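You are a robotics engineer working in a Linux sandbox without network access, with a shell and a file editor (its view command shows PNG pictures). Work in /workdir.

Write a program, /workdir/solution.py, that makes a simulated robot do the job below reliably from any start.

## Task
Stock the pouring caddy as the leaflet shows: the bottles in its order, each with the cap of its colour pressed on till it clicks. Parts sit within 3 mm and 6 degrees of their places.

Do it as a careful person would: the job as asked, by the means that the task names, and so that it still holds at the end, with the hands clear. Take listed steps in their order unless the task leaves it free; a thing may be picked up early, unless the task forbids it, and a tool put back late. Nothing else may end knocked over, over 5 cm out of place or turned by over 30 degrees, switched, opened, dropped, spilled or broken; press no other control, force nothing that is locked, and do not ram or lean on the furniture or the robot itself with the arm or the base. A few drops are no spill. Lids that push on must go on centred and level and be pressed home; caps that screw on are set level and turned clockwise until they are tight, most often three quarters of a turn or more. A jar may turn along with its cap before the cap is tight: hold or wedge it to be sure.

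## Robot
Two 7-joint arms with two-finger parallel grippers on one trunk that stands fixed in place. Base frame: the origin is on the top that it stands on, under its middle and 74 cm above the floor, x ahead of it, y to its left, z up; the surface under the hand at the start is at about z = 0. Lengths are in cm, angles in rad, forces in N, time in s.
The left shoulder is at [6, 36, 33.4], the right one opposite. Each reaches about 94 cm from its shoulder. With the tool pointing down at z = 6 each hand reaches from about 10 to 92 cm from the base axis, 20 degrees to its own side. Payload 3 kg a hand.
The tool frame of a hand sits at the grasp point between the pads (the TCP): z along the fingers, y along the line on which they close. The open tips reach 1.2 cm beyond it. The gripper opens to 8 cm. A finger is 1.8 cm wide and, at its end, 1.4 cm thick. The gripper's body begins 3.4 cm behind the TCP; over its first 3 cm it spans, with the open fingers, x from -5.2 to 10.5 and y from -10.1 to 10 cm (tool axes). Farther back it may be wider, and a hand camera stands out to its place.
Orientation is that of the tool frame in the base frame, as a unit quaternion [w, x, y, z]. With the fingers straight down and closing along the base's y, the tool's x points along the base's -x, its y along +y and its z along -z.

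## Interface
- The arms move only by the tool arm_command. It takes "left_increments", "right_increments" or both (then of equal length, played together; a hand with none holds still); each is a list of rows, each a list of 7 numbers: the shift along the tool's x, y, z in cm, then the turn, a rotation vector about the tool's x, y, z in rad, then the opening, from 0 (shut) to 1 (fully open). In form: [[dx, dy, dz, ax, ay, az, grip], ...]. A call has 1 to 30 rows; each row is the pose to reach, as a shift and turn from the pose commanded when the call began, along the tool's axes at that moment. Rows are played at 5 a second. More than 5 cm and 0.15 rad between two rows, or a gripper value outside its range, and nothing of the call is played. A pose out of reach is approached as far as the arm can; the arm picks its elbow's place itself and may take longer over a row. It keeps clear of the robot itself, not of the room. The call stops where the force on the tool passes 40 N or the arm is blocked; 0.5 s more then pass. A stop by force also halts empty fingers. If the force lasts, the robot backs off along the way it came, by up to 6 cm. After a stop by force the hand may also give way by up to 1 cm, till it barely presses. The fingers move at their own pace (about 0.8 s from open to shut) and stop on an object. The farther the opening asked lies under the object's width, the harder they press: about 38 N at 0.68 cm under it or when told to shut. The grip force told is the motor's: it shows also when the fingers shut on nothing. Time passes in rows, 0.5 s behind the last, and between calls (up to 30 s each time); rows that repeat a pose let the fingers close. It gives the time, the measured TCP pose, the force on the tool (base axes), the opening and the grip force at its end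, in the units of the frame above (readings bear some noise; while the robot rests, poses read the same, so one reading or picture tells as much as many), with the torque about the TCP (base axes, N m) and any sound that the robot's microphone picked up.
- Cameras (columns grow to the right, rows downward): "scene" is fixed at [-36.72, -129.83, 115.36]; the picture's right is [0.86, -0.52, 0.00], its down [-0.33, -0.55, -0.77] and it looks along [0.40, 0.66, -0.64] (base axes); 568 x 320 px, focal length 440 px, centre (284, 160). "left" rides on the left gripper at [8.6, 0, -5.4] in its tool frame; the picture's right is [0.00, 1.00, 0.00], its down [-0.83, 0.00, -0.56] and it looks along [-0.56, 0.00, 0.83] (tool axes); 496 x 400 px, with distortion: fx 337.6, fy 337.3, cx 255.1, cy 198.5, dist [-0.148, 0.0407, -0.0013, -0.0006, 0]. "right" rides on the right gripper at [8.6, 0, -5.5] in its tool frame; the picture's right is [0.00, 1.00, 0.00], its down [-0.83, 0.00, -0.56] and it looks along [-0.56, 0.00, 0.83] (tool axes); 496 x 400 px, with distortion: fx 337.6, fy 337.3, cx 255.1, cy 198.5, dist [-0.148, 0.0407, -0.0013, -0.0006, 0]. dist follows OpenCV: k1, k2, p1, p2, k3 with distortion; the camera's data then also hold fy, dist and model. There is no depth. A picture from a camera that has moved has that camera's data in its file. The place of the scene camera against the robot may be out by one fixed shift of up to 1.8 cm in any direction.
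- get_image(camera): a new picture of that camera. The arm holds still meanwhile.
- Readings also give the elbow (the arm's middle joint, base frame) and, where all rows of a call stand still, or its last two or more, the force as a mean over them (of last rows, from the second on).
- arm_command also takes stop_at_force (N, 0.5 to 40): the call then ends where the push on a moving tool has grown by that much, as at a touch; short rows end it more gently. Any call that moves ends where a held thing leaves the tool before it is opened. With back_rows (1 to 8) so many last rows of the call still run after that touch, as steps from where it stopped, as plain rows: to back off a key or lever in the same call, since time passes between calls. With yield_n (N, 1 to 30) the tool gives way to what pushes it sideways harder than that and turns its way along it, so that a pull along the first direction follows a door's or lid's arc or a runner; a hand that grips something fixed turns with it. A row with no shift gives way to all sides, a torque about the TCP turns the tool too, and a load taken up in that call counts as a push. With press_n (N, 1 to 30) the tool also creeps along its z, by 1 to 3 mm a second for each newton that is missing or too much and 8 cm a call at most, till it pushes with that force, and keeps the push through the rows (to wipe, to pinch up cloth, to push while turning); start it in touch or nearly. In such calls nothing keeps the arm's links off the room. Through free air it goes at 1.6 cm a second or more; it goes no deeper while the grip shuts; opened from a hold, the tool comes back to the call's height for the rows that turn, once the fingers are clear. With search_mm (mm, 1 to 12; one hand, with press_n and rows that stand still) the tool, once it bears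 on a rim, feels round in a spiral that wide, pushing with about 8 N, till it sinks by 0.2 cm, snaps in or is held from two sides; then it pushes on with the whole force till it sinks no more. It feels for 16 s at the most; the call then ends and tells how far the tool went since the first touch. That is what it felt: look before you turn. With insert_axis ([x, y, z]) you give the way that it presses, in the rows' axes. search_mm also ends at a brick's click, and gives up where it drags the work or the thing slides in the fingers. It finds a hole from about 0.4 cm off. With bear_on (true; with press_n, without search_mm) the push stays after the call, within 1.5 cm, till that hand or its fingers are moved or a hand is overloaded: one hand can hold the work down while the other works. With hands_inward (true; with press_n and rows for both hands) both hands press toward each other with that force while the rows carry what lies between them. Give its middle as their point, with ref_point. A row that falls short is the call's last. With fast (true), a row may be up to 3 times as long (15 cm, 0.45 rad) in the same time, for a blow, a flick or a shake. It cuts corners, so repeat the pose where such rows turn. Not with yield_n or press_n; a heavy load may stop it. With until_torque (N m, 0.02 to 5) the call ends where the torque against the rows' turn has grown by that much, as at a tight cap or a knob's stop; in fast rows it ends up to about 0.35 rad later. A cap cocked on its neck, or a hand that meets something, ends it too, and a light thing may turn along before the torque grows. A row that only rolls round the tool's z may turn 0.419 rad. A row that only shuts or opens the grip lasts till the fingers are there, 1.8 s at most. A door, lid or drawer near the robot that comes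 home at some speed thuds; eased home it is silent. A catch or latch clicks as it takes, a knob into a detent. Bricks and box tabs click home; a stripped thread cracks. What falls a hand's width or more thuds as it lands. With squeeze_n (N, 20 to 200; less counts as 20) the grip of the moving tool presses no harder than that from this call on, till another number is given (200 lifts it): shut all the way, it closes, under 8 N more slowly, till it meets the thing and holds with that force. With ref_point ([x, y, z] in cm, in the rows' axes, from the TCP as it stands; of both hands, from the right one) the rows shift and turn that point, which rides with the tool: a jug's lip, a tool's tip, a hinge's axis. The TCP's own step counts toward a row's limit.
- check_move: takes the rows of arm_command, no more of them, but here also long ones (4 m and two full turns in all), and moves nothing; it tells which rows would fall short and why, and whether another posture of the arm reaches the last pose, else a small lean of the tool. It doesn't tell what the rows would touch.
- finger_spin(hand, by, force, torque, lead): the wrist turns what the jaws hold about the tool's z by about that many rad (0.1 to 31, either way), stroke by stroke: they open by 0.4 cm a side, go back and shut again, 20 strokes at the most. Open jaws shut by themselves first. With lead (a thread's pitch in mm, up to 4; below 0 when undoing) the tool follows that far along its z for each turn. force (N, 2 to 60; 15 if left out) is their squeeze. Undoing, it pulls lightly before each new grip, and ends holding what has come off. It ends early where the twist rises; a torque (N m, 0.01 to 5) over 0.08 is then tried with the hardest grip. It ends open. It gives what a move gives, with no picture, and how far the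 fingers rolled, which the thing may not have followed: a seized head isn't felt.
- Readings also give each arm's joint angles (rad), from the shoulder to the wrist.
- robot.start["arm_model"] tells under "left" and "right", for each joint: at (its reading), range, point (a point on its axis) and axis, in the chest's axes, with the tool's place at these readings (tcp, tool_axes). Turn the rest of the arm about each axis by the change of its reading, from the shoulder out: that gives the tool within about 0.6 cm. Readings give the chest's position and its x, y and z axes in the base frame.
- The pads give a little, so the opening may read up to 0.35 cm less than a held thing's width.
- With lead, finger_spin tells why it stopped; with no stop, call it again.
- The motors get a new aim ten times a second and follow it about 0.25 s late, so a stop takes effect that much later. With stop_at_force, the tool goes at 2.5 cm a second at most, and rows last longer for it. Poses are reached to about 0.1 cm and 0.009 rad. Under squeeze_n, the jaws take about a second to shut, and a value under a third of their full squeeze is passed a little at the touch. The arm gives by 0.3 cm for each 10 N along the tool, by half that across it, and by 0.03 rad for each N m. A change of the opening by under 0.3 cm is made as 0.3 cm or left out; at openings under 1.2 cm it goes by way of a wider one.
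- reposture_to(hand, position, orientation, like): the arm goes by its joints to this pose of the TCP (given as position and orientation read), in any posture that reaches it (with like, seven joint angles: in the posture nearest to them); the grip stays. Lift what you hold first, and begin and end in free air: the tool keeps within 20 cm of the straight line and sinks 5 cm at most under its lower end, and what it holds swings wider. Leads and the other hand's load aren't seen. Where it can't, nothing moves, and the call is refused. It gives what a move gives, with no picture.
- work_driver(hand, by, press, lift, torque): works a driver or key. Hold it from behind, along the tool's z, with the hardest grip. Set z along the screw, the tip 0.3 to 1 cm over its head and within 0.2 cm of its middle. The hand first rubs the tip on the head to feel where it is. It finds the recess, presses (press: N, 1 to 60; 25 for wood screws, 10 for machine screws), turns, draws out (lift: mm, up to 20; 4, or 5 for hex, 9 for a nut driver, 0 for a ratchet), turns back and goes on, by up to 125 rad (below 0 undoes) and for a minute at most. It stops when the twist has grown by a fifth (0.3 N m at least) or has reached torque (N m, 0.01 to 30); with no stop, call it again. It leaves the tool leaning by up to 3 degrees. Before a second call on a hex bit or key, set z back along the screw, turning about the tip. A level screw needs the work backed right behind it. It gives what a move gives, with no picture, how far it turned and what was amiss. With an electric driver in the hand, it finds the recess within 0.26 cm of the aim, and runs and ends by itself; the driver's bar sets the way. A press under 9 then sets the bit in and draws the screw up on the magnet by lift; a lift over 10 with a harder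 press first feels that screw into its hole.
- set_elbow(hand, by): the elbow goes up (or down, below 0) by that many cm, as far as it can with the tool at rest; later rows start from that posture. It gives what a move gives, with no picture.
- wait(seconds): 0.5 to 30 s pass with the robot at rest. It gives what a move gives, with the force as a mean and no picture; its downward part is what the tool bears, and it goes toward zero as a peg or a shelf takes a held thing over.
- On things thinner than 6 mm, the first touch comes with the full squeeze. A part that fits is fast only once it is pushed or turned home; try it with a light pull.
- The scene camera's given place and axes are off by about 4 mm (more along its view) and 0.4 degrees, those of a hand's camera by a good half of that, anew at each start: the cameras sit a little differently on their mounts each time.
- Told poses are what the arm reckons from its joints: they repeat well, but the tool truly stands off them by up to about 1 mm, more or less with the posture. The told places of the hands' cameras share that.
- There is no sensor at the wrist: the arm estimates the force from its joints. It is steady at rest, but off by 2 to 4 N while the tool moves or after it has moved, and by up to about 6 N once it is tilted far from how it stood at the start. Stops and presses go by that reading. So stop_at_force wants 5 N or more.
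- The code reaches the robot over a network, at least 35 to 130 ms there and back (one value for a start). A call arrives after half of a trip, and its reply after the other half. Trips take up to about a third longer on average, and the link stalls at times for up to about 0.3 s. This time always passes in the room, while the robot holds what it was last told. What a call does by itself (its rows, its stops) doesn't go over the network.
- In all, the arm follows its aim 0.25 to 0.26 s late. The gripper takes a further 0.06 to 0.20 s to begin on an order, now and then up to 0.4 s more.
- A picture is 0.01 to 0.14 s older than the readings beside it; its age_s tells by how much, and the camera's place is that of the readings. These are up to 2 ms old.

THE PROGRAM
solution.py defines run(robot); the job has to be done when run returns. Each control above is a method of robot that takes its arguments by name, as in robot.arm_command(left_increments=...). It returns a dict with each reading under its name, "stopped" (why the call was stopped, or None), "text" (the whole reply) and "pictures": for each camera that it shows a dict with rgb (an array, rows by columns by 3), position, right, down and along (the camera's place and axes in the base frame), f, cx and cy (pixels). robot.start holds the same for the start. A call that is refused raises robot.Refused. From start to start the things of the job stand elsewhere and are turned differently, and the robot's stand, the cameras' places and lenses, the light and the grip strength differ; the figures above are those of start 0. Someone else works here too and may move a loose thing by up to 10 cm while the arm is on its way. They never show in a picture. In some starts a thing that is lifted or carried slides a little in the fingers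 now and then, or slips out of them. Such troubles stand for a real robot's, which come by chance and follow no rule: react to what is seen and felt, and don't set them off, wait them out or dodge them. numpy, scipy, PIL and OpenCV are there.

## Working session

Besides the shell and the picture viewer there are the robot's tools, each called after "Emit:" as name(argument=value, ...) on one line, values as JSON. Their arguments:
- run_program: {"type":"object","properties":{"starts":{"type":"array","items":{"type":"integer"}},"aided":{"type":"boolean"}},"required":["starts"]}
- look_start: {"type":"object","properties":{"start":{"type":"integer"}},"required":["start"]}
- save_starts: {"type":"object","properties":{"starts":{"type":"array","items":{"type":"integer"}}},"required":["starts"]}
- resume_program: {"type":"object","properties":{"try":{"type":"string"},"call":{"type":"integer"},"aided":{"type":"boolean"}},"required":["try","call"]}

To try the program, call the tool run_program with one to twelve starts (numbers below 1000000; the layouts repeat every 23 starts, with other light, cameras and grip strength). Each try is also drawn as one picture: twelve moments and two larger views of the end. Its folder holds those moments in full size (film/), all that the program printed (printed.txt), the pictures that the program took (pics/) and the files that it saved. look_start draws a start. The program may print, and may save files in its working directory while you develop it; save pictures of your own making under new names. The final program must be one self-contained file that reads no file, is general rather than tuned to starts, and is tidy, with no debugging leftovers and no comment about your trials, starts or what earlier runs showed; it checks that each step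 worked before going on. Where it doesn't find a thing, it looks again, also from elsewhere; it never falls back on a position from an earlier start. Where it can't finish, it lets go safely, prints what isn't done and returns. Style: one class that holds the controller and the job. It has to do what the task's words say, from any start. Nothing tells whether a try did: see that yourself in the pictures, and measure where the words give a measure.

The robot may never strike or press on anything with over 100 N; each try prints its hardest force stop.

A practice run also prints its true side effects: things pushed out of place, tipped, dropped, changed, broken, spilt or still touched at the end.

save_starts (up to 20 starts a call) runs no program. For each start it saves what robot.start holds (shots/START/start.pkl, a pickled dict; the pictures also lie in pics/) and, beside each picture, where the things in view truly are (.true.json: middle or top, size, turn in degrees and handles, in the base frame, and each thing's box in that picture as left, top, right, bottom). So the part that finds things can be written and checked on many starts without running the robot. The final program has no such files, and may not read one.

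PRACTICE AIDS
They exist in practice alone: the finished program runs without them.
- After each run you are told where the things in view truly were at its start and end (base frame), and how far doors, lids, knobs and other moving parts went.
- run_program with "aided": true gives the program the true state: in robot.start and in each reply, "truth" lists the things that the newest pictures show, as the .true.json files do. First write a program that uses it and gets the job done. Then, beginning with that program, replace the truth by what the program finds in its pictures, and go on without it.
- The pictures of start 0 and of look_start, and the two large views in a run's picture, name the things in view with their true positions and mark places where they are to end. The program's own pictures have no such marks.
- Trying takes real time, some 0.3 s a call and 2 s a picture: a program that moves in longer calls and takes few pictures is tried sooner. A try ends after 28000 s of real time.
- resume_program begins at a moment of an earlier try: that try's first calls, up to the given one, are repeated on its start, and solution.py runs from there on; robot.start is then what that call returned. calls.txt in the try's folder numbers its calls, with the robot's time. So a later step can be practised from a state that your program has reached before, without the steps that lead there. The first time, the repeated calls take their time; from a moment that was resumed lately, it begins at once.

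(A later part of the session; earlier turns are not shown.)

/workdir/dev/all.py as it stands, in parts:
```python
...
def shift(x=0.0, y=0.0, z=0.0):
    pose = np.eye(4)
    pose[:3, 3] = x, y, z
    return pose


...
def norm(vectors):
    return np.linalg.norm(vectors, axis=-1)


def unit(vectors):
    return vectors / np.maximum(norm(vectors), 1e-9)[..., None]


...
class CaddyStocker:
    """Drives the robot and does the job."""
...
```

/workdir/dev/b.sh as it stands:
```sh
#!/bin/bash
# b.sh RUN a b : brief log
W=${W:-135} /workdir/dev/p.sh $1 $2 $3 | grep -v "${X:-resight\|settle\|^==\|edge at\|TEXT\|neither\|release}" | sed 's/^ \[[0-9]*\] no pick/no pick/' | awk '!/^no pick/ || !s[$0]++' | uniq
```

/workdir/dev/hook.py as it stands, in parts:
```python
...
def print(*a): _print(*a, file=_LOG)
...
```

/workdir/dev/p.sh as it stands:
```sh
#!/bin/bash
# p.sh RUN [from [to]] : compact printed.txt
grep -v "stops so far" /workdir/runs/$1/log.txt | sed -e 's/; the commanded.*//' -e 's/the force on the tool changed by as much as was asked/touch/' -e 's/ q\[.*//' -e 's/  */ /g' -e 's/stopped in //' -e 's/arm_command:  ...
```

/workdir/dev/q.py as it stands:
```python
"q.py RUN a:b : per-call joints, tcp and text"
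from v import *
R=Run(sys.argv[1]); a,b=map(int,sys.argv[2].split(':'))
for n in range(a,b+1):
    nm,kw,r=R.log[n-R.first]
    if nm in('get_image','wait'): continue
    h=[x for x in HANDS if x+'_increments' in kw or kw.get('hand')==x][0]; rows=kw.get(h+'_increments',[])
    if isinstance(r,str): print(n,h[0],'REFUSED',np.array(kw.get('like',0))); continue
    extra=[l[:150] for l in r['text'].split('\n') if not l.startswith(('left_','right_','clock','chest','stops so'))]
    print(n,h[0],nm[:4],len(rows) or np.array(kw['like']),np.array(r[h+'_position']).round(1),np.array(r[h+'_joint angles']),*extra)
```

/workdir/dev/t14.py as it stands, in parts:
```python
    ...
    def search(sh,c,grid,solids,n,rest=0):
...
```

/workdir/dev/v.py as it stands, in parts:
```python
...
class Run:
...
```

```bash
cd /workdir; export OMP_NUM_THREADS=1 OPENBLAS_NUM_THREADS=1; sed -n 286,312p runs/027_start59/log.txt | cut -c1-260; cd dev; python3 q.py 027_start59 744:757 | cut -c1-330; python3 v.py 027_start59 765:785 4 0.75 draw
```

```text
== [729] t=1194 real=1312 white split cup
  [729] pick white split cup [47.01  1.37  2.5 ] right lean 20 w0.3 cost 4.7 q[-0.68  0.45  1.34  2.48 -0.52  0.35 -3.53] cpu 0.5
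  [733] resight white split cup 0.70 d [ 0.15  0.02  0.    0.    0.   -0.12]
  [736] resight white split cup 0.61 d [-0.02 -0.04  0.    0.    0.   -0.08]
  [737] settle x0 miss [ 0.03 -0.01  0.03] rot [ 0.03  0.01 -0.22] white split cup err [ 0.05 -0.    0.  ] tilt 0
  [744] put seat [26.46 29.39  1.6 ] cost 15.1 q[ 0.74  0.98  0.8   1.48 -1.17  1.09 -1.26]
  [747] resight brown caddy 0.42 d [-0.18 -0.1   0.    0.    0.    0.08]
  [747] aim [0.45 0.45 0.45] gap 0.22 dgrip [ 0.01  0.   -0.  ] [-0.07 -0.19 -0.18] dhost [-0.11  0.18  0.  ] white split cup err [-0.03 -0.05  0.02] tilt 0 brown caddy err [-0.01  0.07  0.  ] tilt 0
  [748] SHORT [ 0.41  0.13 -0.18 -0.   -0.   -0.  ] [ 0.79  0.97  0.76  1.49 -1.15  1.06 -1.24]
white split cup: the right arm falls short
== [749] t=1222 real=1341 white split cup
  [749] put seat [26.33 29.56  1.6 ] cost 16.1 q[-2.38 -0.97 -2.36  1.48 -1.15  1.08 -1.26]
white split cup: no free way for the right arm
== [749] t=1222 real=1344 white split cup
  [749] put seat [26.33 29.56  1.6 ] cost 16.3 q[ 0.49  1.58  1.53  1.47 -1.91  1.64 -1.24]
  [755] aim [0.44 0.44 0.43] gap 0.22 dgrip [ 0. -0. -0.] [ 0.03 -0.01  0.02] dhost [-0.   -0.01  0.  ] white split cup err [-0.05 -0.03 -0.01] tilt 0 brown caddy err [-0.02  0.06  0.  ] tilt 0
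  [756] SHORT [ 0.65  0.09 -0.3  -0.   -0.   -0.  ] [ 0.51  1.48  1.42  1.48 -1.8   1.55 -1.2 ]
white split cup: the right arm falls short
== [757] t=1234 real=1356 white split cup
  [757] put stopover [ 54.   -36.11   0.  ] cost 4.0 q[-0.32  0.23  0.35  2.14 -0.36  1.07 -0.52]
  [762] aim [0.22 0.22 0.22] gap 0.22 dgrip [0. 0. 0.] [-0.06  0.07  0.12] dhost None white split cup err [0.08 0.07 0.09] tilt 0 
  [765] aim [0.2 0.2 0.2] gap 0.22 dgrip [-0.  0. -0.] [-0.01  0.1   0.04] dhost None white split cup err [0.04 0.06 0.05] tilt 0 
  [766] settle x0 miss [ 0.03 -0.08 -0.02] rot [-0.42  0.03 -0.05] 
  [767] release at [ 27.63 -65.57  -1.03] F [ 1.4 -1.1  6.6]
== [770] t=1254 real=1375 white split cup
  [785] locate white split cup [0.   0.41] [ 67.46 -59.69   2.5 ] lean 180 level True base None white split cup err [ 13.46 -23.59   0.  ] tilt 0 cpu 8
  [785] face white split cup [] lean 180 -> 180 white split cup err [ 13.46 -23.59   0.  ] tilt 0
744 r repo [ 0.74  0.98  0.8   1.48 -1.17  1.09 -1.26] [27.3 33.1 10.8] [ 0.77  0.96  0.76  1.49 -1.14  1.07 -1.26]
745 r repo [ 0.74  0.98  0.8   1.48 -1.17  1.09 -1.26] [27.3 33.1 10.8] [ 0.77  0.96  0.76  1.49 -1.14  1.07 -1.26]
748 r arm_ 2 [26.  33.2  9.7] [ 0.79  0.97  0.76  1.49 -1.15  1.06 -1.24] right hand out of reach, approached as far as the arm can: row 2 (row 2: the arm would meet the other arm; short by 0.5 cm and 0.0 rad) right joints allow a turn about the tool's z of: [0.698, -0.524]
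749 r arm_ 3 [27.3 33.1 10.8] [ 0.77  0.95  0.76  1.49 -1.13  1.07 -1.27] right joints allow a turn about the tool's z of: [1.222, -0.873]
750 r repo [ 0.27  0.71  1.19  1.84 -1.04  1.15 -1.32] [29.  24.4 24. ] [ 0.28  0.68  1.16  1.84 -1.01  1.12 -1.33]
751 r repo [-0.23  0.47  1.62  2.19 -0.96  1.22 -1.37] [27.4 12.4 28.1] [-0.23  0.45  1.62  2.19 -0.95  1.21 -1.37]
752 r repo [ 0.13  1.02  1.58  1.83 -1.43  1.43 -1.3 ] [28.9 25.4 29.9] [ 0.13  0.95  1.53  1.83 -1.38  1.38 -1.31]
753 r repo [ 0.49  1.58  1.53  1.47 -1.91  1.64 -1.24] [27.1 33.2 10.8] [ 0.49  1.49  1.45  1.48 -1.82  1.57 -1.22]
756 r arm_ 2 [26.2 33.2  9.9] [ 0.51  1.48  1.42  1.48 -1.8   1.55 -1.2 ] right hand out of reach, approached as far as the arm can: row 2 (row 2: the arm would meet the other arm; short by 0.7 cm and 0.0 rad) right joints allow a turn about the tool's z of: [1.047, -0.698]
757 r arm_ 3 [27.1 33.3 10.8] [ 0.51  1.42  1.37  1.46 -1.73  1.51 -1.22] right joints allow a turn about the tool's z of: [1.222, -0.873]
```

View /workdir/pics/m.png

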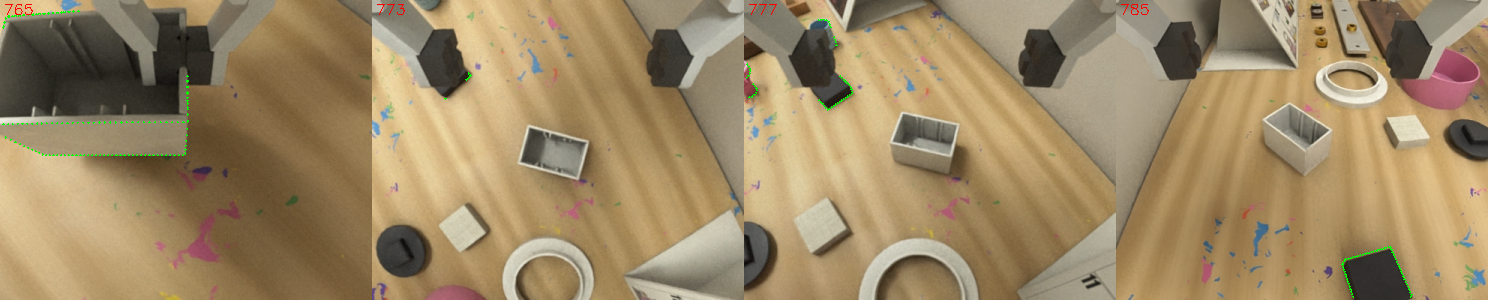

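```bash
cd /workdir; cat src/20_arms.py
```

```text
# ---------------------------------------------------------------------------------- the arms

HANDS = ("left", "right")
OTHER = {"left": "right", "right": "left"}
ARM_FOOT = {"left": shift(6, 36, 0.1), "right": shift(6, -36, 0.1)}
# The left arm is the mirror image of the right one, which the following figures describe.
MIRROR = {"left": np.diag([1.0, -1, 1, 1]), "right": np.eye(4)}
# Each link's frame in that of the link before, and how joint readings map to their turns.
LINK_STEPS = [shift(*offset) @ turn("x", twist * np.pi / 2) for offset, twist in (
    ((0, 0, 33.3), 0), ((0, 0, 0), -1), ((0, -31.6, 0), 1), ((8.25, 0, 0), 1),
    ((-8.25, 38.4, 0), -1), ((0, 0, 0), 1), ((8.8, 0, 0), 1))]
JOINT_SIGN = np.array([1, 1, 1, -1, 1, -1, 1])
JOINT_ZERO = np.pi * np.array([0, 0, 0, 0, 0, 1, 0.25])
TOOL_STEP = shift(z=20.72) @ turn("z", 0.75 * np.pi)
JOINT_LOW = np.array([-2.86, -1.72, -2.86, 0.45, -2.86, -0.57, -3.64])
JOINT_HIGH = np.array([2.86, 1.72, 2.86, 3.03, 2.86, 2.45, 2.07])
# Out of the way, pointing sideways, with the shoulder's housing set along x or along y.
PARKS = np.array([[-1.3, -0.1, 0, 1.9, 0, 1.3, -0.8], [0, -0.2, -1.4, 1.9, 0, 1.3, -0.8]])
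DRAWN_IN = np.array([0, -0.25, 0, 2.3, 0, 1.2, 0])  # The hand is high and near, whichever way the arm points.
DOWN = turn("y", np.pi)
CAMERA = shift(8.57, 0, -5.54) @ turn("y", -0.5974) @ turn("z", np.pi / 2)
FULL_GAP = 8.0


def beads(start, end, radius, count):
    return [(*point, radius) for point in np.linspace(start, end, count)]


LINK_SPHERES = {
    1: [(0, 0, -15.9, 5.5), (0, 0, -11.2, 4.9), (0, -1.1, -6.4, 4.8), (0, -3.2, -2.1, 5.7), (0, -8, 1.5, 5.7), (0, -3, 0, 5.6)],
    2: [(0, -1.7, 7.5, 6.1), (0, -3.4, 4.4, 6.0), (0, -7, 1.9, 5.8)] + beads((0, -11, 0), (0, -19, 0), 5.8, 3),
    3: beads((0, 0, -12), (0, 0, -8), 5.8, 2) + beads((3, 2, -4), (8.25, 6, 0), 5.8, 3),
    4: beads((0, 0, 6), (-5, 4, 2), 5.8, 3) + beads((-8.25, 8, 0), (-8.25, 12, 0), 5.8, 2),
    5: (beads((0, 0, -26), (0, 2, -20), 5.8, 3) + beads((0, 6, -16), (0, 6.3, -13), 4.2, 2)
        + beads((0, 6, -8.9), (0, 7.4, -4.6), 3.4, 2) + [(0, 4, 0, 5.1), (0, 8.1, 0.6, 4.8)]),
    6: [(-1.7, -1.2, 0.9, 5.2), (5, 0, 0, 5.3)] + beads((9, -2.9, 0), (8.4, 4.4, 0), 4.6, 3)}
HAND_SPHERES = np.array(
    beads((0, 0, -13.3), (0, 0, -16), 4.6, 2) + beads((0, -6.8, -12.7), (0, 6.8, -12.7), 2.2, 5)
    + [bead for z in (-5.8, -8.0, -10.0) for bead in beads((0, -8, z), (0, 8, z), 2.3, 9)]
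    + [bead for x in (-1.1, 1.1) for bead in beads((x, -9.2, -4.45), (x, 9.2, -4.45), 1.05, 13)]
    + [bead for y in (-0.9, 0.9) for bead in beads((-4.3, y, -5.2), (-4.3, y, -7.4), 1.15, 3)]
    + beads((3.5, 0, -9.1), (7.2, 0, -7.6), 0.9, 3) + [(9.2, 0, -6.6, 2.1)])
FINGER_SPHERES = np.array(
    [(x, y, z, 0.48) for x in (-0.45, 0.45) for y in (0.48, 0.95) for z in (0.72, -0.05)]
    + [(x, 0.7, 1.1, 0.1) for x in (-0.8, 0.8)]
    + [(x, y, z, r) for x in (-0.4, 0.4) for y, z, r in ((1.4, -1.0, 0.6), (1.9, -1.9, 0.7))] + [(0, 1.8, -2.8, 1.0)])
# The arms' feet and columns, and the camera mast between them.
TRUNK = [solid for foot in ARM_FOOT.values() for solid in (
    drum(7.3, 0, 4, foot), drum(6.1, 0, 20, foot),
    box((-15.5, -9.5, 0), (1, 9.5, 1.5), foot), box((-14, -7.5, 0), (0, 7.5, 11), foot))] + [
    drum(4.9, 0, 8), box((-11, -2.8, 8), (7.5, 2.8, 11.2)), box((-45, -2.5, 11), (2.5, 2.5, 110))]
# The robot will not bring a hand or a link within this berth of its other links, or of a zone round each foot.
BERTH = 1.75
FOOT_ZONES = [drum(8.9, 0, 14.1, foot)._replace(pad=BERTH) for foot in ARM_FOOT.values()]


def link_frames(hand, postures):
    """For each posture the frames of the seven links (1 to 7) and of the tool (8)."""
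    turns = turn("z", np.atleast_2d(postures) * JOINT_SIGN + JOINT_ZERO)
    frames = [np.broadcast_to(ARM_FOOT[hand] @ MIRROR[hand], (len(turns), 4, 4))]
    for joint, step in enumerate(LINK_STEPS):
        frames.append(frames[-1] @ step @ turns[:, joint])
    return np.stack(frames + [frames[-1] @ TOOL_STEP @ MIRROR[hand]], axis=1)


def tool_at(hand, posture):
    return link_frames(hand, posture)[0, 8]


def link_spheres(frames, links):
    spheres = [np.array(LINK_SPHERES[link]) for link in links]
    centres = [carry(frames[:, link], own[:, :3]) for link, own in zip(links, spheres)]
    return np.concatenate(centres, axis=1), np.concatenate(spheres)[:, 3]


def finger_spheres(gap):
    finger = FINGER_SPHERES + (0, gap / 2, 0, 0)
    return np.vstack([finger, finger * (1, -1, 1, 1)])


def hand_spheres(gap):
    return np.vstack([HAND_SPHERES, finger_spheres(gap)])


def arm_solids(hand, posture, ahead=1.2):
    """The links, and the gripper as a box that ends so far ahead of the TCP."""
    frames = link_frames(hand, posture)
    centres, radii = link_spheres(frames, LINK_SPHERES)
    return balls(np.c_[centres[0], radii]) + [box((-5.3, -10.3, -18), (11, 10.3, ahead), frames[0, 8])]


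def finger_solids(tool, gap):
    return [box(low, high, tool @ turn("z", side) @ shift(y=gap / 2)) for side in (0, np.pi) for low, high in (
        ((-0.9, 0, -0.55), (0.9, 1.4, 1.2)), ((-1, 0.7, -1.6), (1, 2.3, -0.55)), ((-1.05, 0, -3.4), (1.05, 2.7, -1.6)))]


def outer_room(frames, spheres, solids):
    """For each posture the gap from the arm, with a margin, and from the tool's spheres to the solids."""
    return np.minimum(solids.room(*link_spheres(frames, range(2, 7))) - 0.8, solids.room(carry(frames[:, 8], spheres[:, :3]), spheres[:, 3]))


def inner_room(frames, spheres, zones):
    """For each posture the gap beyond the berth from the arm to itself and to the zones; a load needs no berth."""
    bare = len(HAND_SPHERES) + 2 * len(FINGER_SPHERES)
    (upper, upper_radii), (wrist, wrist_radii) = link_spheres(frames, (1, 2)), link_spheres(frames, (5, 6))
    gripper, radii = carry(frames[:, 8], spheres[:, :3]), spheres[:, 3] + BERTH * (np.arange(len(spheres)) < bare)
    far, far_radii = np.hstack([wrist[:, 3:], gripper]), np.r_[wrist_radii[3:] + BERTH, radii]
    return np.min([sphere_gap(far, far_radii, upper, upper_radii), sphere_gap(gripper[:, 7:], spheres[7:, 3], wrist[:, :5], wrist_radii[:5]),
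                   zones.room(gripper[:, :bare], spheres[:bare, 3]), zones.room(*link_spheres(frames, range(3, 7)))], axis=0)


def arm_room(hand, postures, spheres, solids, zones=None):
    """For each posture the room to spare; that toward the robot's own berth counts double, since it does no harm to meet it."""
    frames = link_frames(hand, postures)
    return np.minimum(outer_room(frames, spheres, solids), 2 * inner_room(frames, spheres, zones) if zones else np.inf)


def limit_room(postures):
    return np.minimum(postures - JOINT_LOW, JOINT_HIGH - postures)


def solve_postures(hand, tools, steps=65):
    """The postures that reach each tool pose, sampled over the last joint: (postures, pose index)."""
    last = np.linspace(-2.8, 2.8, steps)
    wrist = (MIRROR[hand] @ tools @ MIRROR[hand] @ inverse(TOOL_STEP))[:, None] @ inverse(LINK_STEPS[6] @ turn("z", last))
    index, last = np.repeat(np.arange(len(tools)), steps), np.tile(last, len(tools))
    wrist = wrist.reshape(-1, 4, 4)
    shoulder = np.einsum("nab,na->nb", wrist[:, :3, :3], (ARM_FOOT["right"] @ LINK_STEPS[0])[:3, 3] - wrist[:, :3, 3])
    upper, fore = np.hypot(31.6, 8.25), np.hypot(38.4, 8.25)
    with np.errstate(invalid="ignore"):
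        elbow = (np.arccos((upper ** 2 + fore ** 2 - norm(shoulder) ** 2) / (2 * upper * fore))
                 - np.pi - np.arctan(8.25 / 31.6) - np.arctan(8.25 / 38.4))
        across = 8.25 - 8.25 * np.cos(elbow) - 31.6 * np.sin(elbow)
        along = 8.25 * np.sin(elbow) - 31.6 * np.cos(elbow) - 38.4
        roll = np.arcsin(shoulder[:, 2] / across)
    real = np.isfinite(roll)
    index, last, wrist, shoulder, elbow, across, along, roll = (
        values[real] for values in (index, last, wrist, shoulder, elbow, across, along, roll))
    found = []
    for fifth in (roll, np.pi - roll):
        sixth = np.arctan2(along, across * np.cos(fifth)) - np.arctan2(shoulder[:, 1], shoulder[:, 0])
        chain = LINK_STEPS[3] @ turn("z", elbow) @ LINK_STEPS[4] @ turn("z", fifth) @ LINK_STEPS[5] @ turn("z", sixth)
        axes = wrist[:, :3, :3] @ np.swapaxes(chain[:, :3, :3], 1, 2)
        for side in (1, -1):
            found.append(np.c_[np.arctan2(side * axes[:, 1, 2], side * axes[:, 0, 2]), side * lean(axes),
                               np.arctan2(side * axes[:, 2, 1], -side * axes[:, 2, 0]), elbow, fifth, sixth, last])
    middle = (JOINT_LOW + JOINT_HIGH) / 2
    postures = ((np.vstack(found) - JOINT_ZERO) * JOINT_SIGN - middle + np.pi) % (2 * np.pi) - np.pi + middle
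    allowed = limit_room(postures).min(1) > 0.04
    return postures[allowed], np.tile(index, 4)[allowed]


def posture_cost(postures, start):
    """Low for postures that are near the start, far from the limits and not contorted."""
    return (0.5 * np.abs(postures - start).max(-1) + 1.5 * np.exp(-limit_room(postures) / 0.12).sum(-1)
            + np.abs(postures) @ (0.05, 0.1, 0.25, 0, 0.15, 0, 0))


def follow(hand, postures, legs):
    """For each posture those through which the tool reaches its pose of each leg in turn, and how many legs it can follow."""
    path, sound = [], []
    for goals in legs:
        for _ in range(2):
            frames = link_frames(hand, postures)
            tools = frames[:, 8]
            error = np.c_[(goals - tools)[:, :3, 3] / 100, np.cross(tools[:, :3, :3], goals[:, :3, :3], axis=1).sum(2) / 2]
            axes = frames[:, 1:8, :3, 2] * JOINT_SIGN[:, None] * np.linalg.det(MIRROR[hand])
            levers = np.dstack([np.cross(axes, tools[:, None, :3, 3] - frames[:, 1:8, :3, 3]) / 100, axes])
            step = (levers @ np.linalg.solve(np.swapaxes(levers, 1, 2) @ levers + 1e-4 * np.eye(6), error[..., None]))[..., 0]
            postures = postures + step
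        path.append(postures)
        sound.append((np.abs(step).max(1) < 0.02) & (limit_room(postures).min(1) > 0.03))
    return np.stack(path, axis=1), np.cumprod(sound, axis=0).sum(0)
```

```bash
cd /workdir; export OMP_NUM_THREADS=1 OPENBLAS_NUM_THREADS=1; W=200 dev/b.sh 027_start60 960 1130 | head -50; cd dev; python3 v.py 027_start60 1053,1080,1545,1548,1551,1770 3 1 draw
```

```text
 [961] locate teal divider [0.05 0.58] [41.12 1.01 0.15] lean 90 level True base None teal divider err [-0.08 0.01 -0.05] tilt 90 cpu 7
no pick for teal divider [41.12 1.01 0.15]
 [961] drag teal divider [41.12 1.01 0.15] left lean 6 pull [-2.96 8.08 0. ] from [41.22 1.08 1.84]
 [966] STOP row 8 (left hand): touch
 [967] dragged to [38.31 9.08 1.59] F [-0.1 -2.9 2.8]
teal divider: the teal divider had to be dragged free
 [979] locate teal divider [0.05 0.66] [38.28 9.03 0.15] lean 90 level True base None teal divider err [-0.02 0.03 -0.05] tilt 90 cpu 6
 [979] pick teal divider [38.28 9.03 0.15] left lean 30 w4.3 cost 8.9
 [987] STOP row 8 (left hand): touch
 [989] put seat [26.77 -4.89 3.9 ] cost 11.6
 [995] aim [0.67 0.69 0.69] gap 4.16 dgrip [-0.02 -0. -0. ] [0.02 -0.22 0.06] dhost [-0.12 0.23 0. ] teal divider err [-0.04 -0.04 0.08] tilt 0 white split cup err [0.03 0.35 0. ] tilt 0
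 [998] aim [0.71 0.72 0.72] gap 4.16 dgrip [-0.01 -0. 0. ] [-0.01 -0.01 0. ] dhost [-0.08 -0.07 0.02] teal divider err [-0.05 -0.03 0.01] tilt 0 white split cup err [-0.05 0.28 0.02] tilt 0
 [1007] STOP row 7 (left hand): touch
teal divider: the teal divider does not go in
 [1012] put seat [26.57 -4.72 3.92] cost 10.5
 [1017] aim [0.5 0.66 0.62] gap 4.19 dgrip [-0.13 -0.02 -0.03] [1.41 0.88 -1.86] dhost [0.09 0.21 -0.02] teal divider err [-0.05 -0.02 0.05] tilt 3 white split cup err [-0.06 0.38 0. ] tilt 0
 [1020] aim [0.7 0.71 0.7 ] gap 4.19 dgrip [-0. 0.01 0. ] [-0. 0.07 -0.49] dhost [-0.03 0.01 0.06] teal divider err [0.02 0.03 0.01] tilt 1 white split cup err [-0.08 0.39 0.06] tilt 0
 [1025] STOP row 6 (left hand): touch
teal divider: the teal divider does not go in
 [1030] put seat [26.64 -4.51 4.46] cost 12.7
 [1035] aim [0.41 0.67 0.68] gap 4.19 dgrip [-0.18 0.01 0.06] [0.26 0.39 -0.5 ] dhost [0.01 -0.05 -0.06] teal divider err [-0.07 -0.04 0.09] tilt 1 white split cup err [-0.07 0.44 0. ] tilt 0
 [1038] aim [0.7 0.7 0.7] gap 4.19 dgrip [-0. 0. 0.] [-0.03 0. -0.18] dhost [0.06 0.18 -0.02] teal divider err [-0.07 -0.04 0. ] tilt 0 white split cup err [-0.02 0.61 -0.02] tilt 0
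 [1053] seated teal divider False [0. 0. 0.] [-0. 0. 0. 0. 0. -0.] 
 [1068] locate teal divider [0.33 0.41] [26.68 -4.44 4.7 ] lean 2 level False base white split cup teal divider err [-0.02 -0.14 -0.1 ] tilt 0 cpu 9
 [1068] pick black canvas [28.93 -54.48 0.9 ] right lean 20 w5 cost 4.2
 [1083] SLIP at [28.31 -39.91 14.6 ] caddy [21.98 -3.87 14.6 ]
 [1084] HEARD thud
black canvas: the black canvas is not in the fingers
 [1102] locate black canvas [0. 0.42] [28.42 -40.04 0.9 ] lean 180 level True base None black canvas err [0.12 -0.04 0. ] tilt 0 cpu 8
 [1105] face black canvas [-0.19 0. ] lean 180 -> 0 black canvas err [0.15 0.03 0. ] tilt 0
 [1105] pick black canvas [28.45 -39.97 0.9 ] left lean 0 w5 cost 2.9
black canvas: no free way for the left arm
 [1107] pick black canvas [28.45 -39.97 0.9 ] left lean 0 w5 cost 3.2
black canvas: no free way for the left arm
 [1107] pick black canvas [28.45 -39.97 0.9 ] left lean 0 w5 cost 4.6
black canvas: no free way for the left arm
 [1107] pick black canvas [28.45 -39.97 0.9 ] left lean 0 w5 cost 3.5
 [1121] put seat [28.12 -28.06 3.2 ] cost 7.1
 [1125] aim [0.55 0.58 0.58] gap 4.96 dgrip [-0.01 0.01 0. ] [0.22 0.29 0.06] dhost [-0.06 0.04 0. ] black canvas err [0.04 -0.01 -0.02] tilt 0 brown caddy err [-0.04 -0.03 0. ] tilt 0
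 [1128] aim [0.44 0.46 0.46] gap 4.96 dgrip [-0.01 0. 0.01] [0.02 -0.16 -0.05] dhost [0.01 0.02 0. ] black canvas err [0.04 0. -0.05] tilt 0 brown caddy err [-0.04 -0.01 0. ] tilt 0
```

View /workdir/pics/m.png

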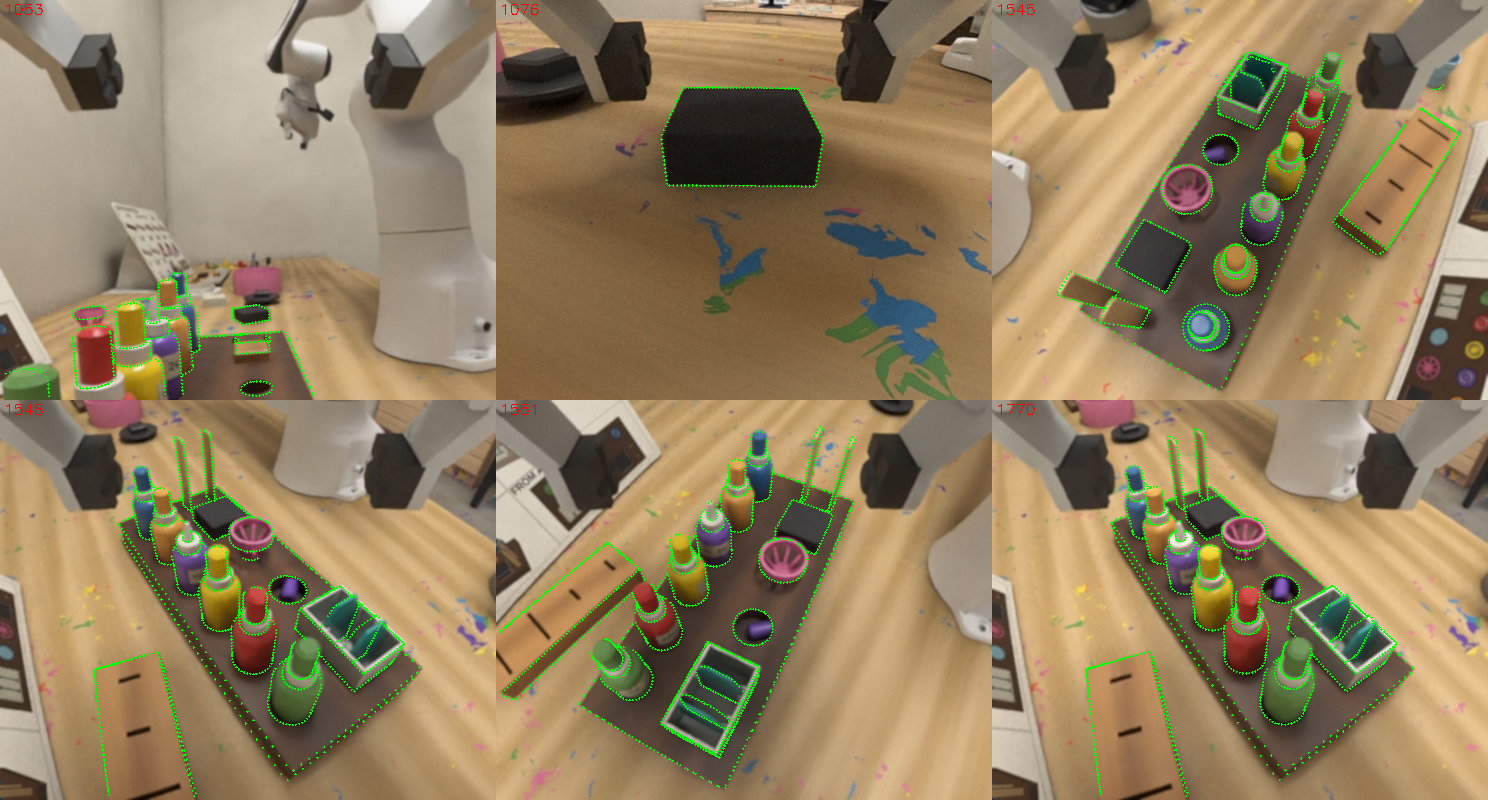

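```bash
cd /workdir; export OMP_NUM_THREADS=1 OPENBLAS_NUM_THREADS=1; awk '/\[989\]/,/\[1053\]/' runs/027_start60/log.txt | grep "resight\|aim" | cut -c1-150; cd dev; python3 v.py 027_start60 995,998,1017,1020,1035,1038 3 1 draw
```

```text
  [995] resight brown caddy 0.55 d [-0.24 -0.1   0.    0.    0.    0.06]
  [995] aim [0.67 0.69 0.69] gap 4.16 dgrip [-0.02 -0.   -0.  ] [ 0.02 -0.22  0.06] dhost [-0.12  0.23  0.  ] teal divider err [-0.04 -0.04  0.08] til
  [998] resight brown caddy 0.17 d [-0.06 -0.15  0.    0.    0.   -0.05]
  [998] resight brown caddy 0.17 d [-0.06 -0.18  0.    0.    0.   -0.17]
  [998] aim [0.71 0.72 0.72] gap 4.16 dgrip [-0.01 -0.    0.  ] [-0.01 -0.01  0.  ] dhost [-0.08 -0.07  0.02] teal divider err [-0.05 -0.03  0.01] til
  [1017] resight brown caddy 0.54 d [-0.07  0.15  0.    0.    0.   -0.1 ]
  [1017] aim [0.5  0.66 0.62] gap 4.19 dgrip [-0.13 -0.02 -0.03] [ 1.41  0.88 -1.86] dhost [ 0.09  0.21 -0.02] teal divider err [-0.05 -0.02  0.05] ti
  [1020] resight brown caddy 0.31 d [-0.05 -0.32  0.    0.    0.   -1.63]
  [1020] aim [0.7  0.71 0.7 ] gap 4.19 dgrip [-0.    0.01  0.  ] [-0.    0.07 -0.49] dhost [-0.03  0.01  0.06] teal divider err [0.02 0.03 0.01] tilt 
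  [1035] resight brown caddy 0.53 d [0.1  0.27 0.   0.   0.   1.49]
  [1035] aim [0.41 0.67 0.68] gap 4.19 dgrip [-0.18  0.01  0.06] [ 0.26  0.39 -0.5 ] dhost [ 0.01 -0.05 -0.06] teal divider err [-0.07 -0.04  0.09] ti
  [1038] resight brown caddy 0.27 d [-0.15 -0.07  0.    0.    0.   -0.67]
  [1038] aim [0.7 0.7 0.7] gap 4.19 dgrip [-0.  0.  0.] [-0.03  0.   -0.18] dhost [ 0.06  0.18 -0.02] teal divider err [-0.07 -0.04  0.  ] tilt 0 whit
  [1053] resight brown caddy 0.51 d [0.15 0.09 0.   0.   0.   0.67]
```

View /workdir/pics/m.png

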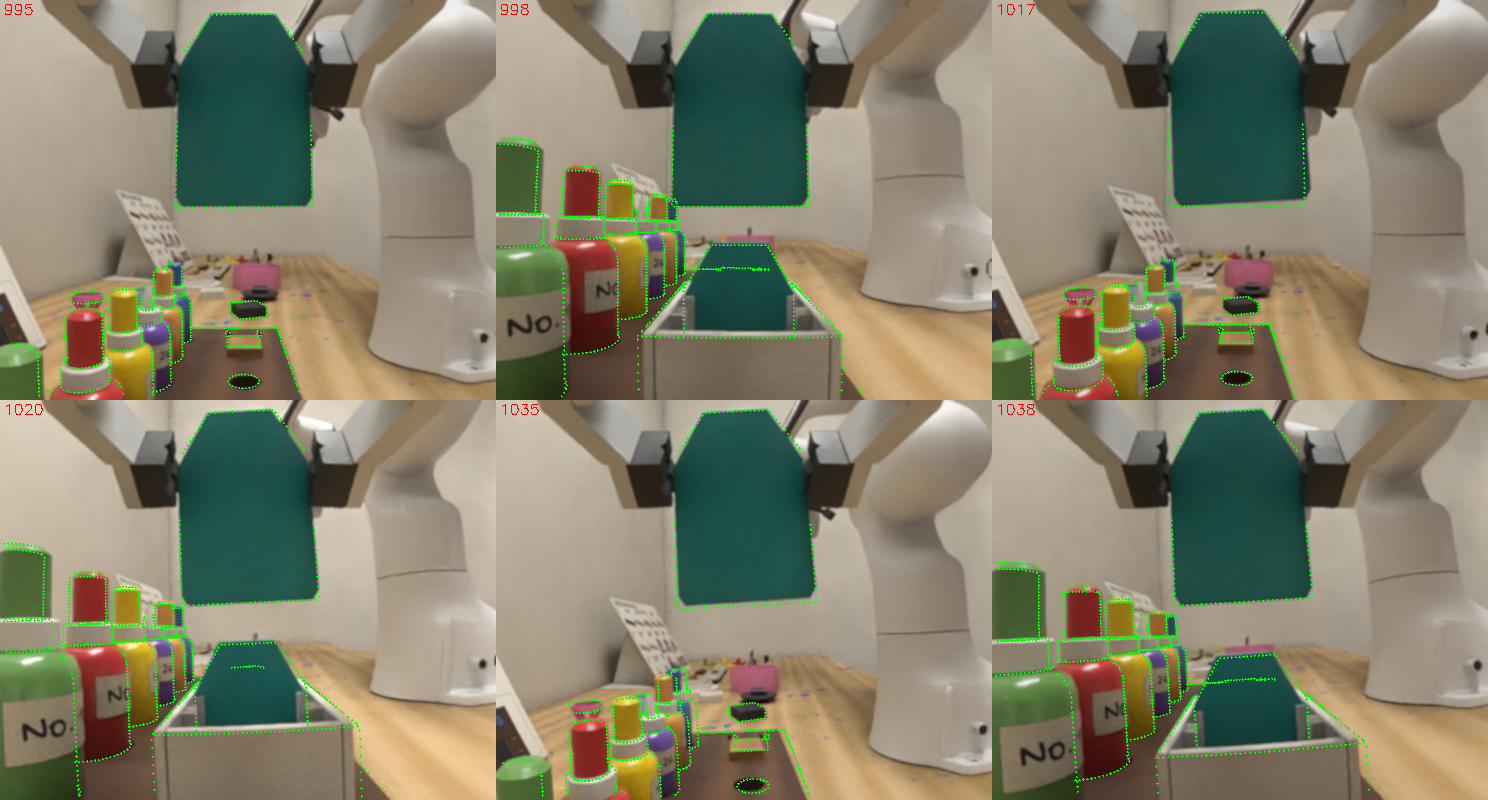

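```bash
cd /workdir/dev; export OMP_NUM_THREADS=1 OPENBLAS_NUM_THREADS=1; python3 build.py dev >/dev/null; cat > t93.py <<'E'
"elevation of aim views against host error"
from v import *
import re,collections
rows=[]
for d in sorted(glob.glob('/workdir/runs/02[2347]_*')):
    try: R=Run(os.path.basename(d))
    except Exception as e: continue
    for l in open(d+'/log.txt'):
        m=re.match(r'\s*\[(\d+)\] aim .*dhost \[([^\]]*)\] \w+ ([\w ]+?) err \[[^\]]*\] tilt \d+ \w+ ([\w ]+?) err \[([^\]]*)\]',l)
        if not m or int(m[1]) not in R.notes: continue
        n=int(m[1]); st=R.notes[n]; h=R.log[n-R.first][1]['camera']; eye=np.array(R.log[n-R.first][2]['pictures'][h]['position'])
        c=CaddyStocker(type('R',(),dict(start={}))); 
        for t,(p,b) in zip(c.things,st['things']): t.pose=p
        t=c.things[st['load'][0]]
        if t.host.pose is None: continue
        al=np.array(R.log[n-R.first][2]['pictures'][h]['along'])
        g=(shift(z=t.shape.entry)@t.goal)[:3,3]; e=np.degrees(np.arcsin(unit(eye-g)[2]))
        rows.append((m[3],e,np.degrees(np.arcsin(-al[2])),norm(np.array(m[5].split(),float)[:2])))
for k in sorted({r[0] for r in rows}):
    A=np.array([r[1:] for r in rows if r[0]==k]); print(k)
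    for lo,hi in((-90,5),(5,15),(15,30),(30,45),(45,60),(60,91)):
        s=A[(A[:,1]>=lo)&(A[:,1]<hi)]
        if len(s): print('   axis',lo,hi,len(s),'elev',np.percentile(s[:,0],[5,50]).round(),'err',np.percentile(s[:,2],[50,90,100]).round(2))
E
python3 t93.py
```

```text
bottle
   axis 5 15 12 elev [23. 54.] err [0.24 5.09 5.7 ]
   axis 15 30 24 elev [28. 40.] err [0.12 3.71 5.55]
   axis 30 45 44 elev [48. 57.] err [0.11 0.19 0.21]
   axis 45 60 215 elev [59. 62.] err [0.09 5.34 5.97]
   axis 60 91 123 elev [71. 78.] err [0.06 4.32 5.52]
canvas
   axis 30 45 6 elev [26. 39.] err [0.12 0.24 0.24]
   axis 45 60 48 elev [41. 50.] err [0.07 0.14 6.06]
   axis 60 91 6 elev [67. 76.] err [0.07 0.27 0.28]
cap
   axis 5 15 96 elev [-0.  2.] err [0.12 0.24 0.88]
   axis 45 60 6 elev [44. 50.] err [0.1  0.13 0.14]
   axis 60 91 2 elev [84. 84.] err [0.05 0.07 0.08]
divider
   axis -90 5 6 elev [14. 29.] err [0.39 0.53 0.61]
   axis 15 30 2 elev [35. 35.] err [0.03 0.03 0.03]
   axis 30 45 28 elev [40. 44.] err [0.08 0.12 0.15]
   axis 60 91 80 elev [72. 76.] err [0.06 0.11 0.15]
measuring cup
   axis 30 45 12 elev [37. 44.] err [0.09 0.17 0.19]
   axis 45 60 85 elev [52. 55.] err [0.07 5.31 6.08]
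   axis 60 91 31 elev [56. 70.] err [0.07 0.11 0.16]
split cup
   axis 30 45 14 elev [36. 48.] err [0.17 6.09 6.1 ]
   axis 45 60 62 elev [49. 53.] err [0.06 0.11 0.21]
   axis 60 91 16 elev [63. 69.] err [5.59 6.05 6.1 ]
stirrer
   axis 15 30 4 elev [45. 54.] err [0.11 0.22 0.26]
   axis 30 45 6 elev [54. 61.] err [0.1  0.18 0.19]
   axis 45 60 134 elev [62. 67.] err [0.11 5.18 5.25]
   axis 60 91 25 elev [72. 78.] err [5.41 5.44 5.48]
strainer
   axis -90 5 1 elev [16. 16.] err [0.32 0.32 0.32]
   axis 5 15 1 elev [42. 42.] err [0.24 0.24 0.24]
   axis 15 30 2 elev [30. 43.] err [0.17 0.18 0.18]
   axis 30 45 24 elev [39. 44.] err [0.12 6.02 6.17]
   axis 45 60 36 elev [53. 57.] err [0.08 2.75 5.45]
   axis 60 91 4 elev [67. 80.] err [0.08 0.09 0.09]
```

```bash
cd /workdir; export OMP_NUM_THREADS=1 OPENBLAS_NUM_THREADS=1; cat > /tmp/sc2.py <<'E'
import re,glob,collections,numpy as np
D=collections.defaultdict(list)
for f in glob.glob('/workdir/runs/02[2-7]_*/log.txt'):
    if '024_start49' in f: continue
    insp=False
    for l in open(f):
        if l.startswith('=='): insp='inspect' in l
        m=re.search(r'seated (\w+) (bottle|split cup|divider|canvas|strainer|measuring cup|stirrer) (True|False) \[([^\]]*)\] \[([^\]]*)\]',l)
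        if m and float(m[4].split()[0])>0.05:
            o=np.array(m[5].split(),float); D[m[2],insp].append((round(np.hypot(*o[:2]),2),round(abs(o[1]),2),round(o[2],2),f.split('/')[-2],l.split()[0]))
for k in sorted(D):
    v=sorted(D[k])[::-1]; print(k,len(v),np.percentile([x[0] for x in v],[50,90]).round(2),[(float(a),float(y),float(z),b[2:3]+b[9:],c) for a,y,z,b,c in v[:4]])
E
python3 /tmp/sc2.py; grep -n "seated teal" runs/027_start60/log.txt | cut -c1-150
```

```text
('bottle', False) 182 [0.04 0.1 ] [(0.17, 0.14, -0.0, '760', '[224]'), (0.16, 0.16, -0.0, '766', '[150]'), (0.16, 0.0, -0.0, '234', '[116]'), (0.14, 0.12, 0.0, '438', '[180]')]
('bottle', True) 342 [0.09 0.2 ] [(0.33, 0.28, -0.04, '438', '[1507]'), (0.33, 0.01, 0.03, '454', '[1258]'), (0.31, 0.29, 0.03, '236', '[834]'), (0.3, 0.27, 0.01, '229', '[1199]')]
('canvas', False) 28 [0.05 0.08] [(0.17, 0.17, 0.04, '764', '[707]'), (0.08, 0.07, 0.03, '767', '[807]'), (0.08, 0.07, -0.03, '456', '[663]'), (0.08, 0.06, -0.01, '750', '[807]')]
('canvas', True) 49 [0.09 0.2 ] [(0.37, 0.37, -0.3, '749', '[1077]'), (0.31, 0.31, -0.19, '438', '[1299]'), (0.26, 0.26, -0.06, '764', '[947]'), (0.21, 0.21, -0.2, '759', '[945]')]
('divider', False) 55 [0.02 0.06] [(0.09, 0.08, 0.0, '750', '[738]'), (0.08, 0.08, 0.01, '758', '[834]'), (0.08, 0.07, 0.01, '463', '[732]'), (0.07, 0.0, 0.02, '764', '[616]')]
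('divider', True) 90 [0.08 0.19] [(0.43, 0.43, -0.0, '760', '[2011]'), (0.22, 0.22, -0.01, '455', '[991]'), (0.22, 0.22, -0.03, '438', '[1048]'), (0.22, 0.2, 0.01, '235', '[908]')]
('measuring cup', False) 28 [0.08 0.13] [(0.18, 0.12, 0.02, '434', '[791]'), (0.15, 0.07, 0.04, '767', '[910]'), (0.14, 0.08, 0.04, '758', '[1023]'), (0.13, 0.11, 0.02, '759', '[874]')]
('measuring cup', True) 49 [0.08 0.14] [(0.19, 0.18, 0.01, '229', '[1199]'), (0.17, 0.04, -0.02, '434', '[860]'), (0.16, 0.15, 0.03, '438', '[1299]'), (0.15, 0.03, -0.0, '750', '[928]')]
('split cup', False) 30 [0.06 0.09] [(0.25, 0.22, 0.82, '245', '[954]'), (0.11, 0.1, 0.04, '438', '[817]'), (0.1, 0.1, 0.04, '454', '[897]'), (0.09, 0.03, 0.07, '765', '[1124]')]
('split cup', True) 50 [0.11 0.2 ] [(0.38, 0.08, -0.0, '760', '[1551]'), (0.28, 0.06, 0.03, '236', '[834]'), (0.25, 0.24, 0.01, '454', '[1258]'), (0.24, 0.08, -0.01, '752', '[1634]')]
('stirrer', False) 60 [0.06 0.11] [(0.13, 0.12, -0.0, '463', '[956]'), (0.12, 0.12, 0.01, '245', '[1334]'), (0.12, 0.1, -0.0, '750', '[919]'), (0.12, 0.1, -0.0, '750', '[888]')]
('stirrer', True) 109 [0.15 0.28] [(0.41, 0.4, 0.01, '229', '[1073]'), (0.39, 0.38, 0.01, '229', '[1158]'), (0.39, 0.36, 0.0, '438', '[1507]'), (0.39, 0.26, 0.0, '752', '[2275]')]
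('strainer', False) 30 [0.06 0.12] [(0.16, 0.15, 0.07, '750', '[833]'), (0.16, 0.13, 0.04, '455', '[977]'), (0.14, 0.14, 0.03, '229', '[965]'), (0.12, 0.12, 0.04, '758', '[994]')]
('strainer', True) 55 [0.05 0.11] [(0.16, 0.15, 0.04, '454', '[1258]'), (0.13, 0.13, 0.0, '229', '[1199]'), (0.13, 0.05, 0.04, '242', '[1084]'), (0.12, 0.11, 0.07, '765', '[1653]')]
388:  [937] seated teal divider True [0.65 0.3  0.13] [ 0.02  0.02  0.01  0.06  0.34 -0.21] teal divider err [-0.02  0.02 -0.1 ] tilt 0
453:  [1053] seated teal divider False [0. 0. 0.] [-0.  0.  0.  0.  0. -0.] 
690:  [1551] seated teal divider True [0.44 0.3  0.04] [-0.09 -0.02  0.    0.34  0.68 -1.13] 
691:  [1551] seated teal divider True [0.39 0.02 0.01] [-0.03  0.08  0.01 -4.4   0.01 -0.63] 
875:  [1770] seated teal divider True [0.43 0.28 0.04] [-0.08 -0.03  0.01 -0.08  0.83 -1.03] 
876:  [1770] seated teal divider True [0.07 0.05 0.01] [ 0.03  0.02  0.   -1.55  0.29 -0.2 ] 
1059:  [2011] seated teal divider True [0.45 0.26 0.12] [-0.13 -0.02 -0.02  0.62  0.83 -0.38] 
1060:  [2011] seated teal divider True [0.45 0.14 0.07] [-0.04  0.43 -0.   -1.23  0.05  0.65] 
```

```bash
cd /workdir; export OMP_NUM_THREADS=1 OPENBLAS_NUM_THREADS=1; grep -h "would meet\|REFUSED" runs/02[2-7]_*/log.txt | sed 's/\[[0-9]*\]//; s/[0-9.-]\+/N/g' | cut -c1-170 | sort | uniq -c | sort -rn | head; grep -c "falls short" runs/02[47]_*/log.txt | tr '\n' ' '; cat dev/sb.py | head -30; ls dev
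```

```text
    121    REFUSED reposture_to it found no way there; nothing moved
runs/024_start24/log.txt:0 runs/024_start28/log.txt:0 runs/024_start34/log.txt:0 runs/024_start38/log.txt:0 runs/024_start48/log.txt:0 runs/024_start49/log.txt:0 runs/024_start53/log.txt:0 runs/024_start54/log.txt:0 runs/024_start55/log.txt:0 runs/024_start56/log.txt:0 runs/024_start62/log.txt:0 runs/024_start63/log.txt:0 runs/027_start49/log.txt:0 runs/027_start50/log.txt:0 runs/027_start52/log.txt:0 runs/027_start58/log.txt:1 runs/027_start59/log.txt:2 runs/027_start60/log.txt:0 runs/027_start64/log.txt:0 runs/027_start65/log.txt:0 runs/027_start66/log.txt:0 runs/027_start67/log.txt:0 "sb.py RUNPREFIX : setbacks per start, collapsed"
import sys,glob,re,itertools
for d in sorted(glob.glob(f'/workdir/runs/{sys.argv[1]}_start*'),key=lambda d:int(d.split('start')[1])):
    n=0; ev=[]
    for l in open(d+'/log.txt'):
        m=re.match(r'(== | +)\[(\d+)\]',l)
        if m: n=m.group(2)
        if 'thud' in l: ev.append((n,'THUD'))
        elif l.startswith('survey') and "missing []" not in l: ev.append((n,l.split('caddy')[0].strip()))
        elif 'seated False' in l: ev.append((n,'unseated'))
        elif re.match(r'[a-z]+ [a-z ]+: ',l) and not l.startswith(('survey','not done')):
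            t,w=l.strip().split(': ',1); w=w.replace('the '+t,'it').replace('neither hand can take it to its place','NOPLAN').replace('is no longer where it was','GONE').replace('is not in the fingers','EMPTY').replace('stopped in row','row').split('; the commanded')[0]
            ev.append((n,f'{t}: {w[:70]}'))
        elif 'Error' in l: ev.append((n,l.strip()[:60]))
    print(d.split('_')[-1],' | '.join(f'[{g[0][0]}] {k}'+(f' x{len(g)}' if len(g)>1 else '') for k,g in ((k,list(g)) for k,g in itertools.groupby(ev,key=lambda e:e[1]))))
all.py
armev.pkl
b.sh
base.py
build.py
capaims.pkl
d1.py
data.py
dims.py
e1.py
e2.py
e3.py
e4.py
e5.py
e8.py
e9.py
ed.py
ed1.py
f.py
gaps.pkl
h.py
hook.py
ins.py
kin.py
lib.py
lint.py
meas.py
mont.py
mounts.pkl
p.sh
postures.pkl
q.py
rec.py
sb.py
sl.py
slips.py
st.py
t1.py
t10.py
t11.py
t12.py
t13.py
t14.py
t15.py
t16.py
t17.py
t18.py
t19.py
t2.py
t20.py
t21.py
t22.py
t23.py
t24.py
t25.py
t26.py
t27.py
t28.py
t29.py
t3.py
t30.py
t31.py
t32.py
t33.py
t34.py
t35.py
t36.py
t37.py
t38.py
t39.py
t4.py
t40.py
t40.sh
t41.py
t42.py
t43.py
t44.py
t45.py
t46.py
t5.py
t50.py
t51.py
t52.py
t53.py
t54.py
t55.py
t56.py
t57.py
t58.py
t59.py
t6.py
t60.py
t61.py
t62.py
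t63.py
t64.py
t65.py
t66.py
t67.py
t68.py
t69.py
t69a.py
t7.py
t70.py
t71.py
t72.py
t73.py
t74.py
t75.py
t76.py
t77.py
t78.py
t79.py
t8.py
t80.py
t81.py
t82.py
t83.py
t84.py
t85.py
t9.py
t90.py
t91.py
t92.py
t93.py
tip.py
v.py
world0.pkl
world1.pkl
world10.pkl
world11.pkl
world12.pkl
world13.pkl
world14.pkl
world15.pkl
world17.pkl
world18.pkl
world19.pkl
world2.pkl
world20.pkl
world21.pkl
world22.pkl
world3.pkl
world4.pkl
world5.pkl
world6.pkl
world7.pkl
world8.pkl
world9.pkl
x_side.py
x_survey.py
z.py
zz.py
```

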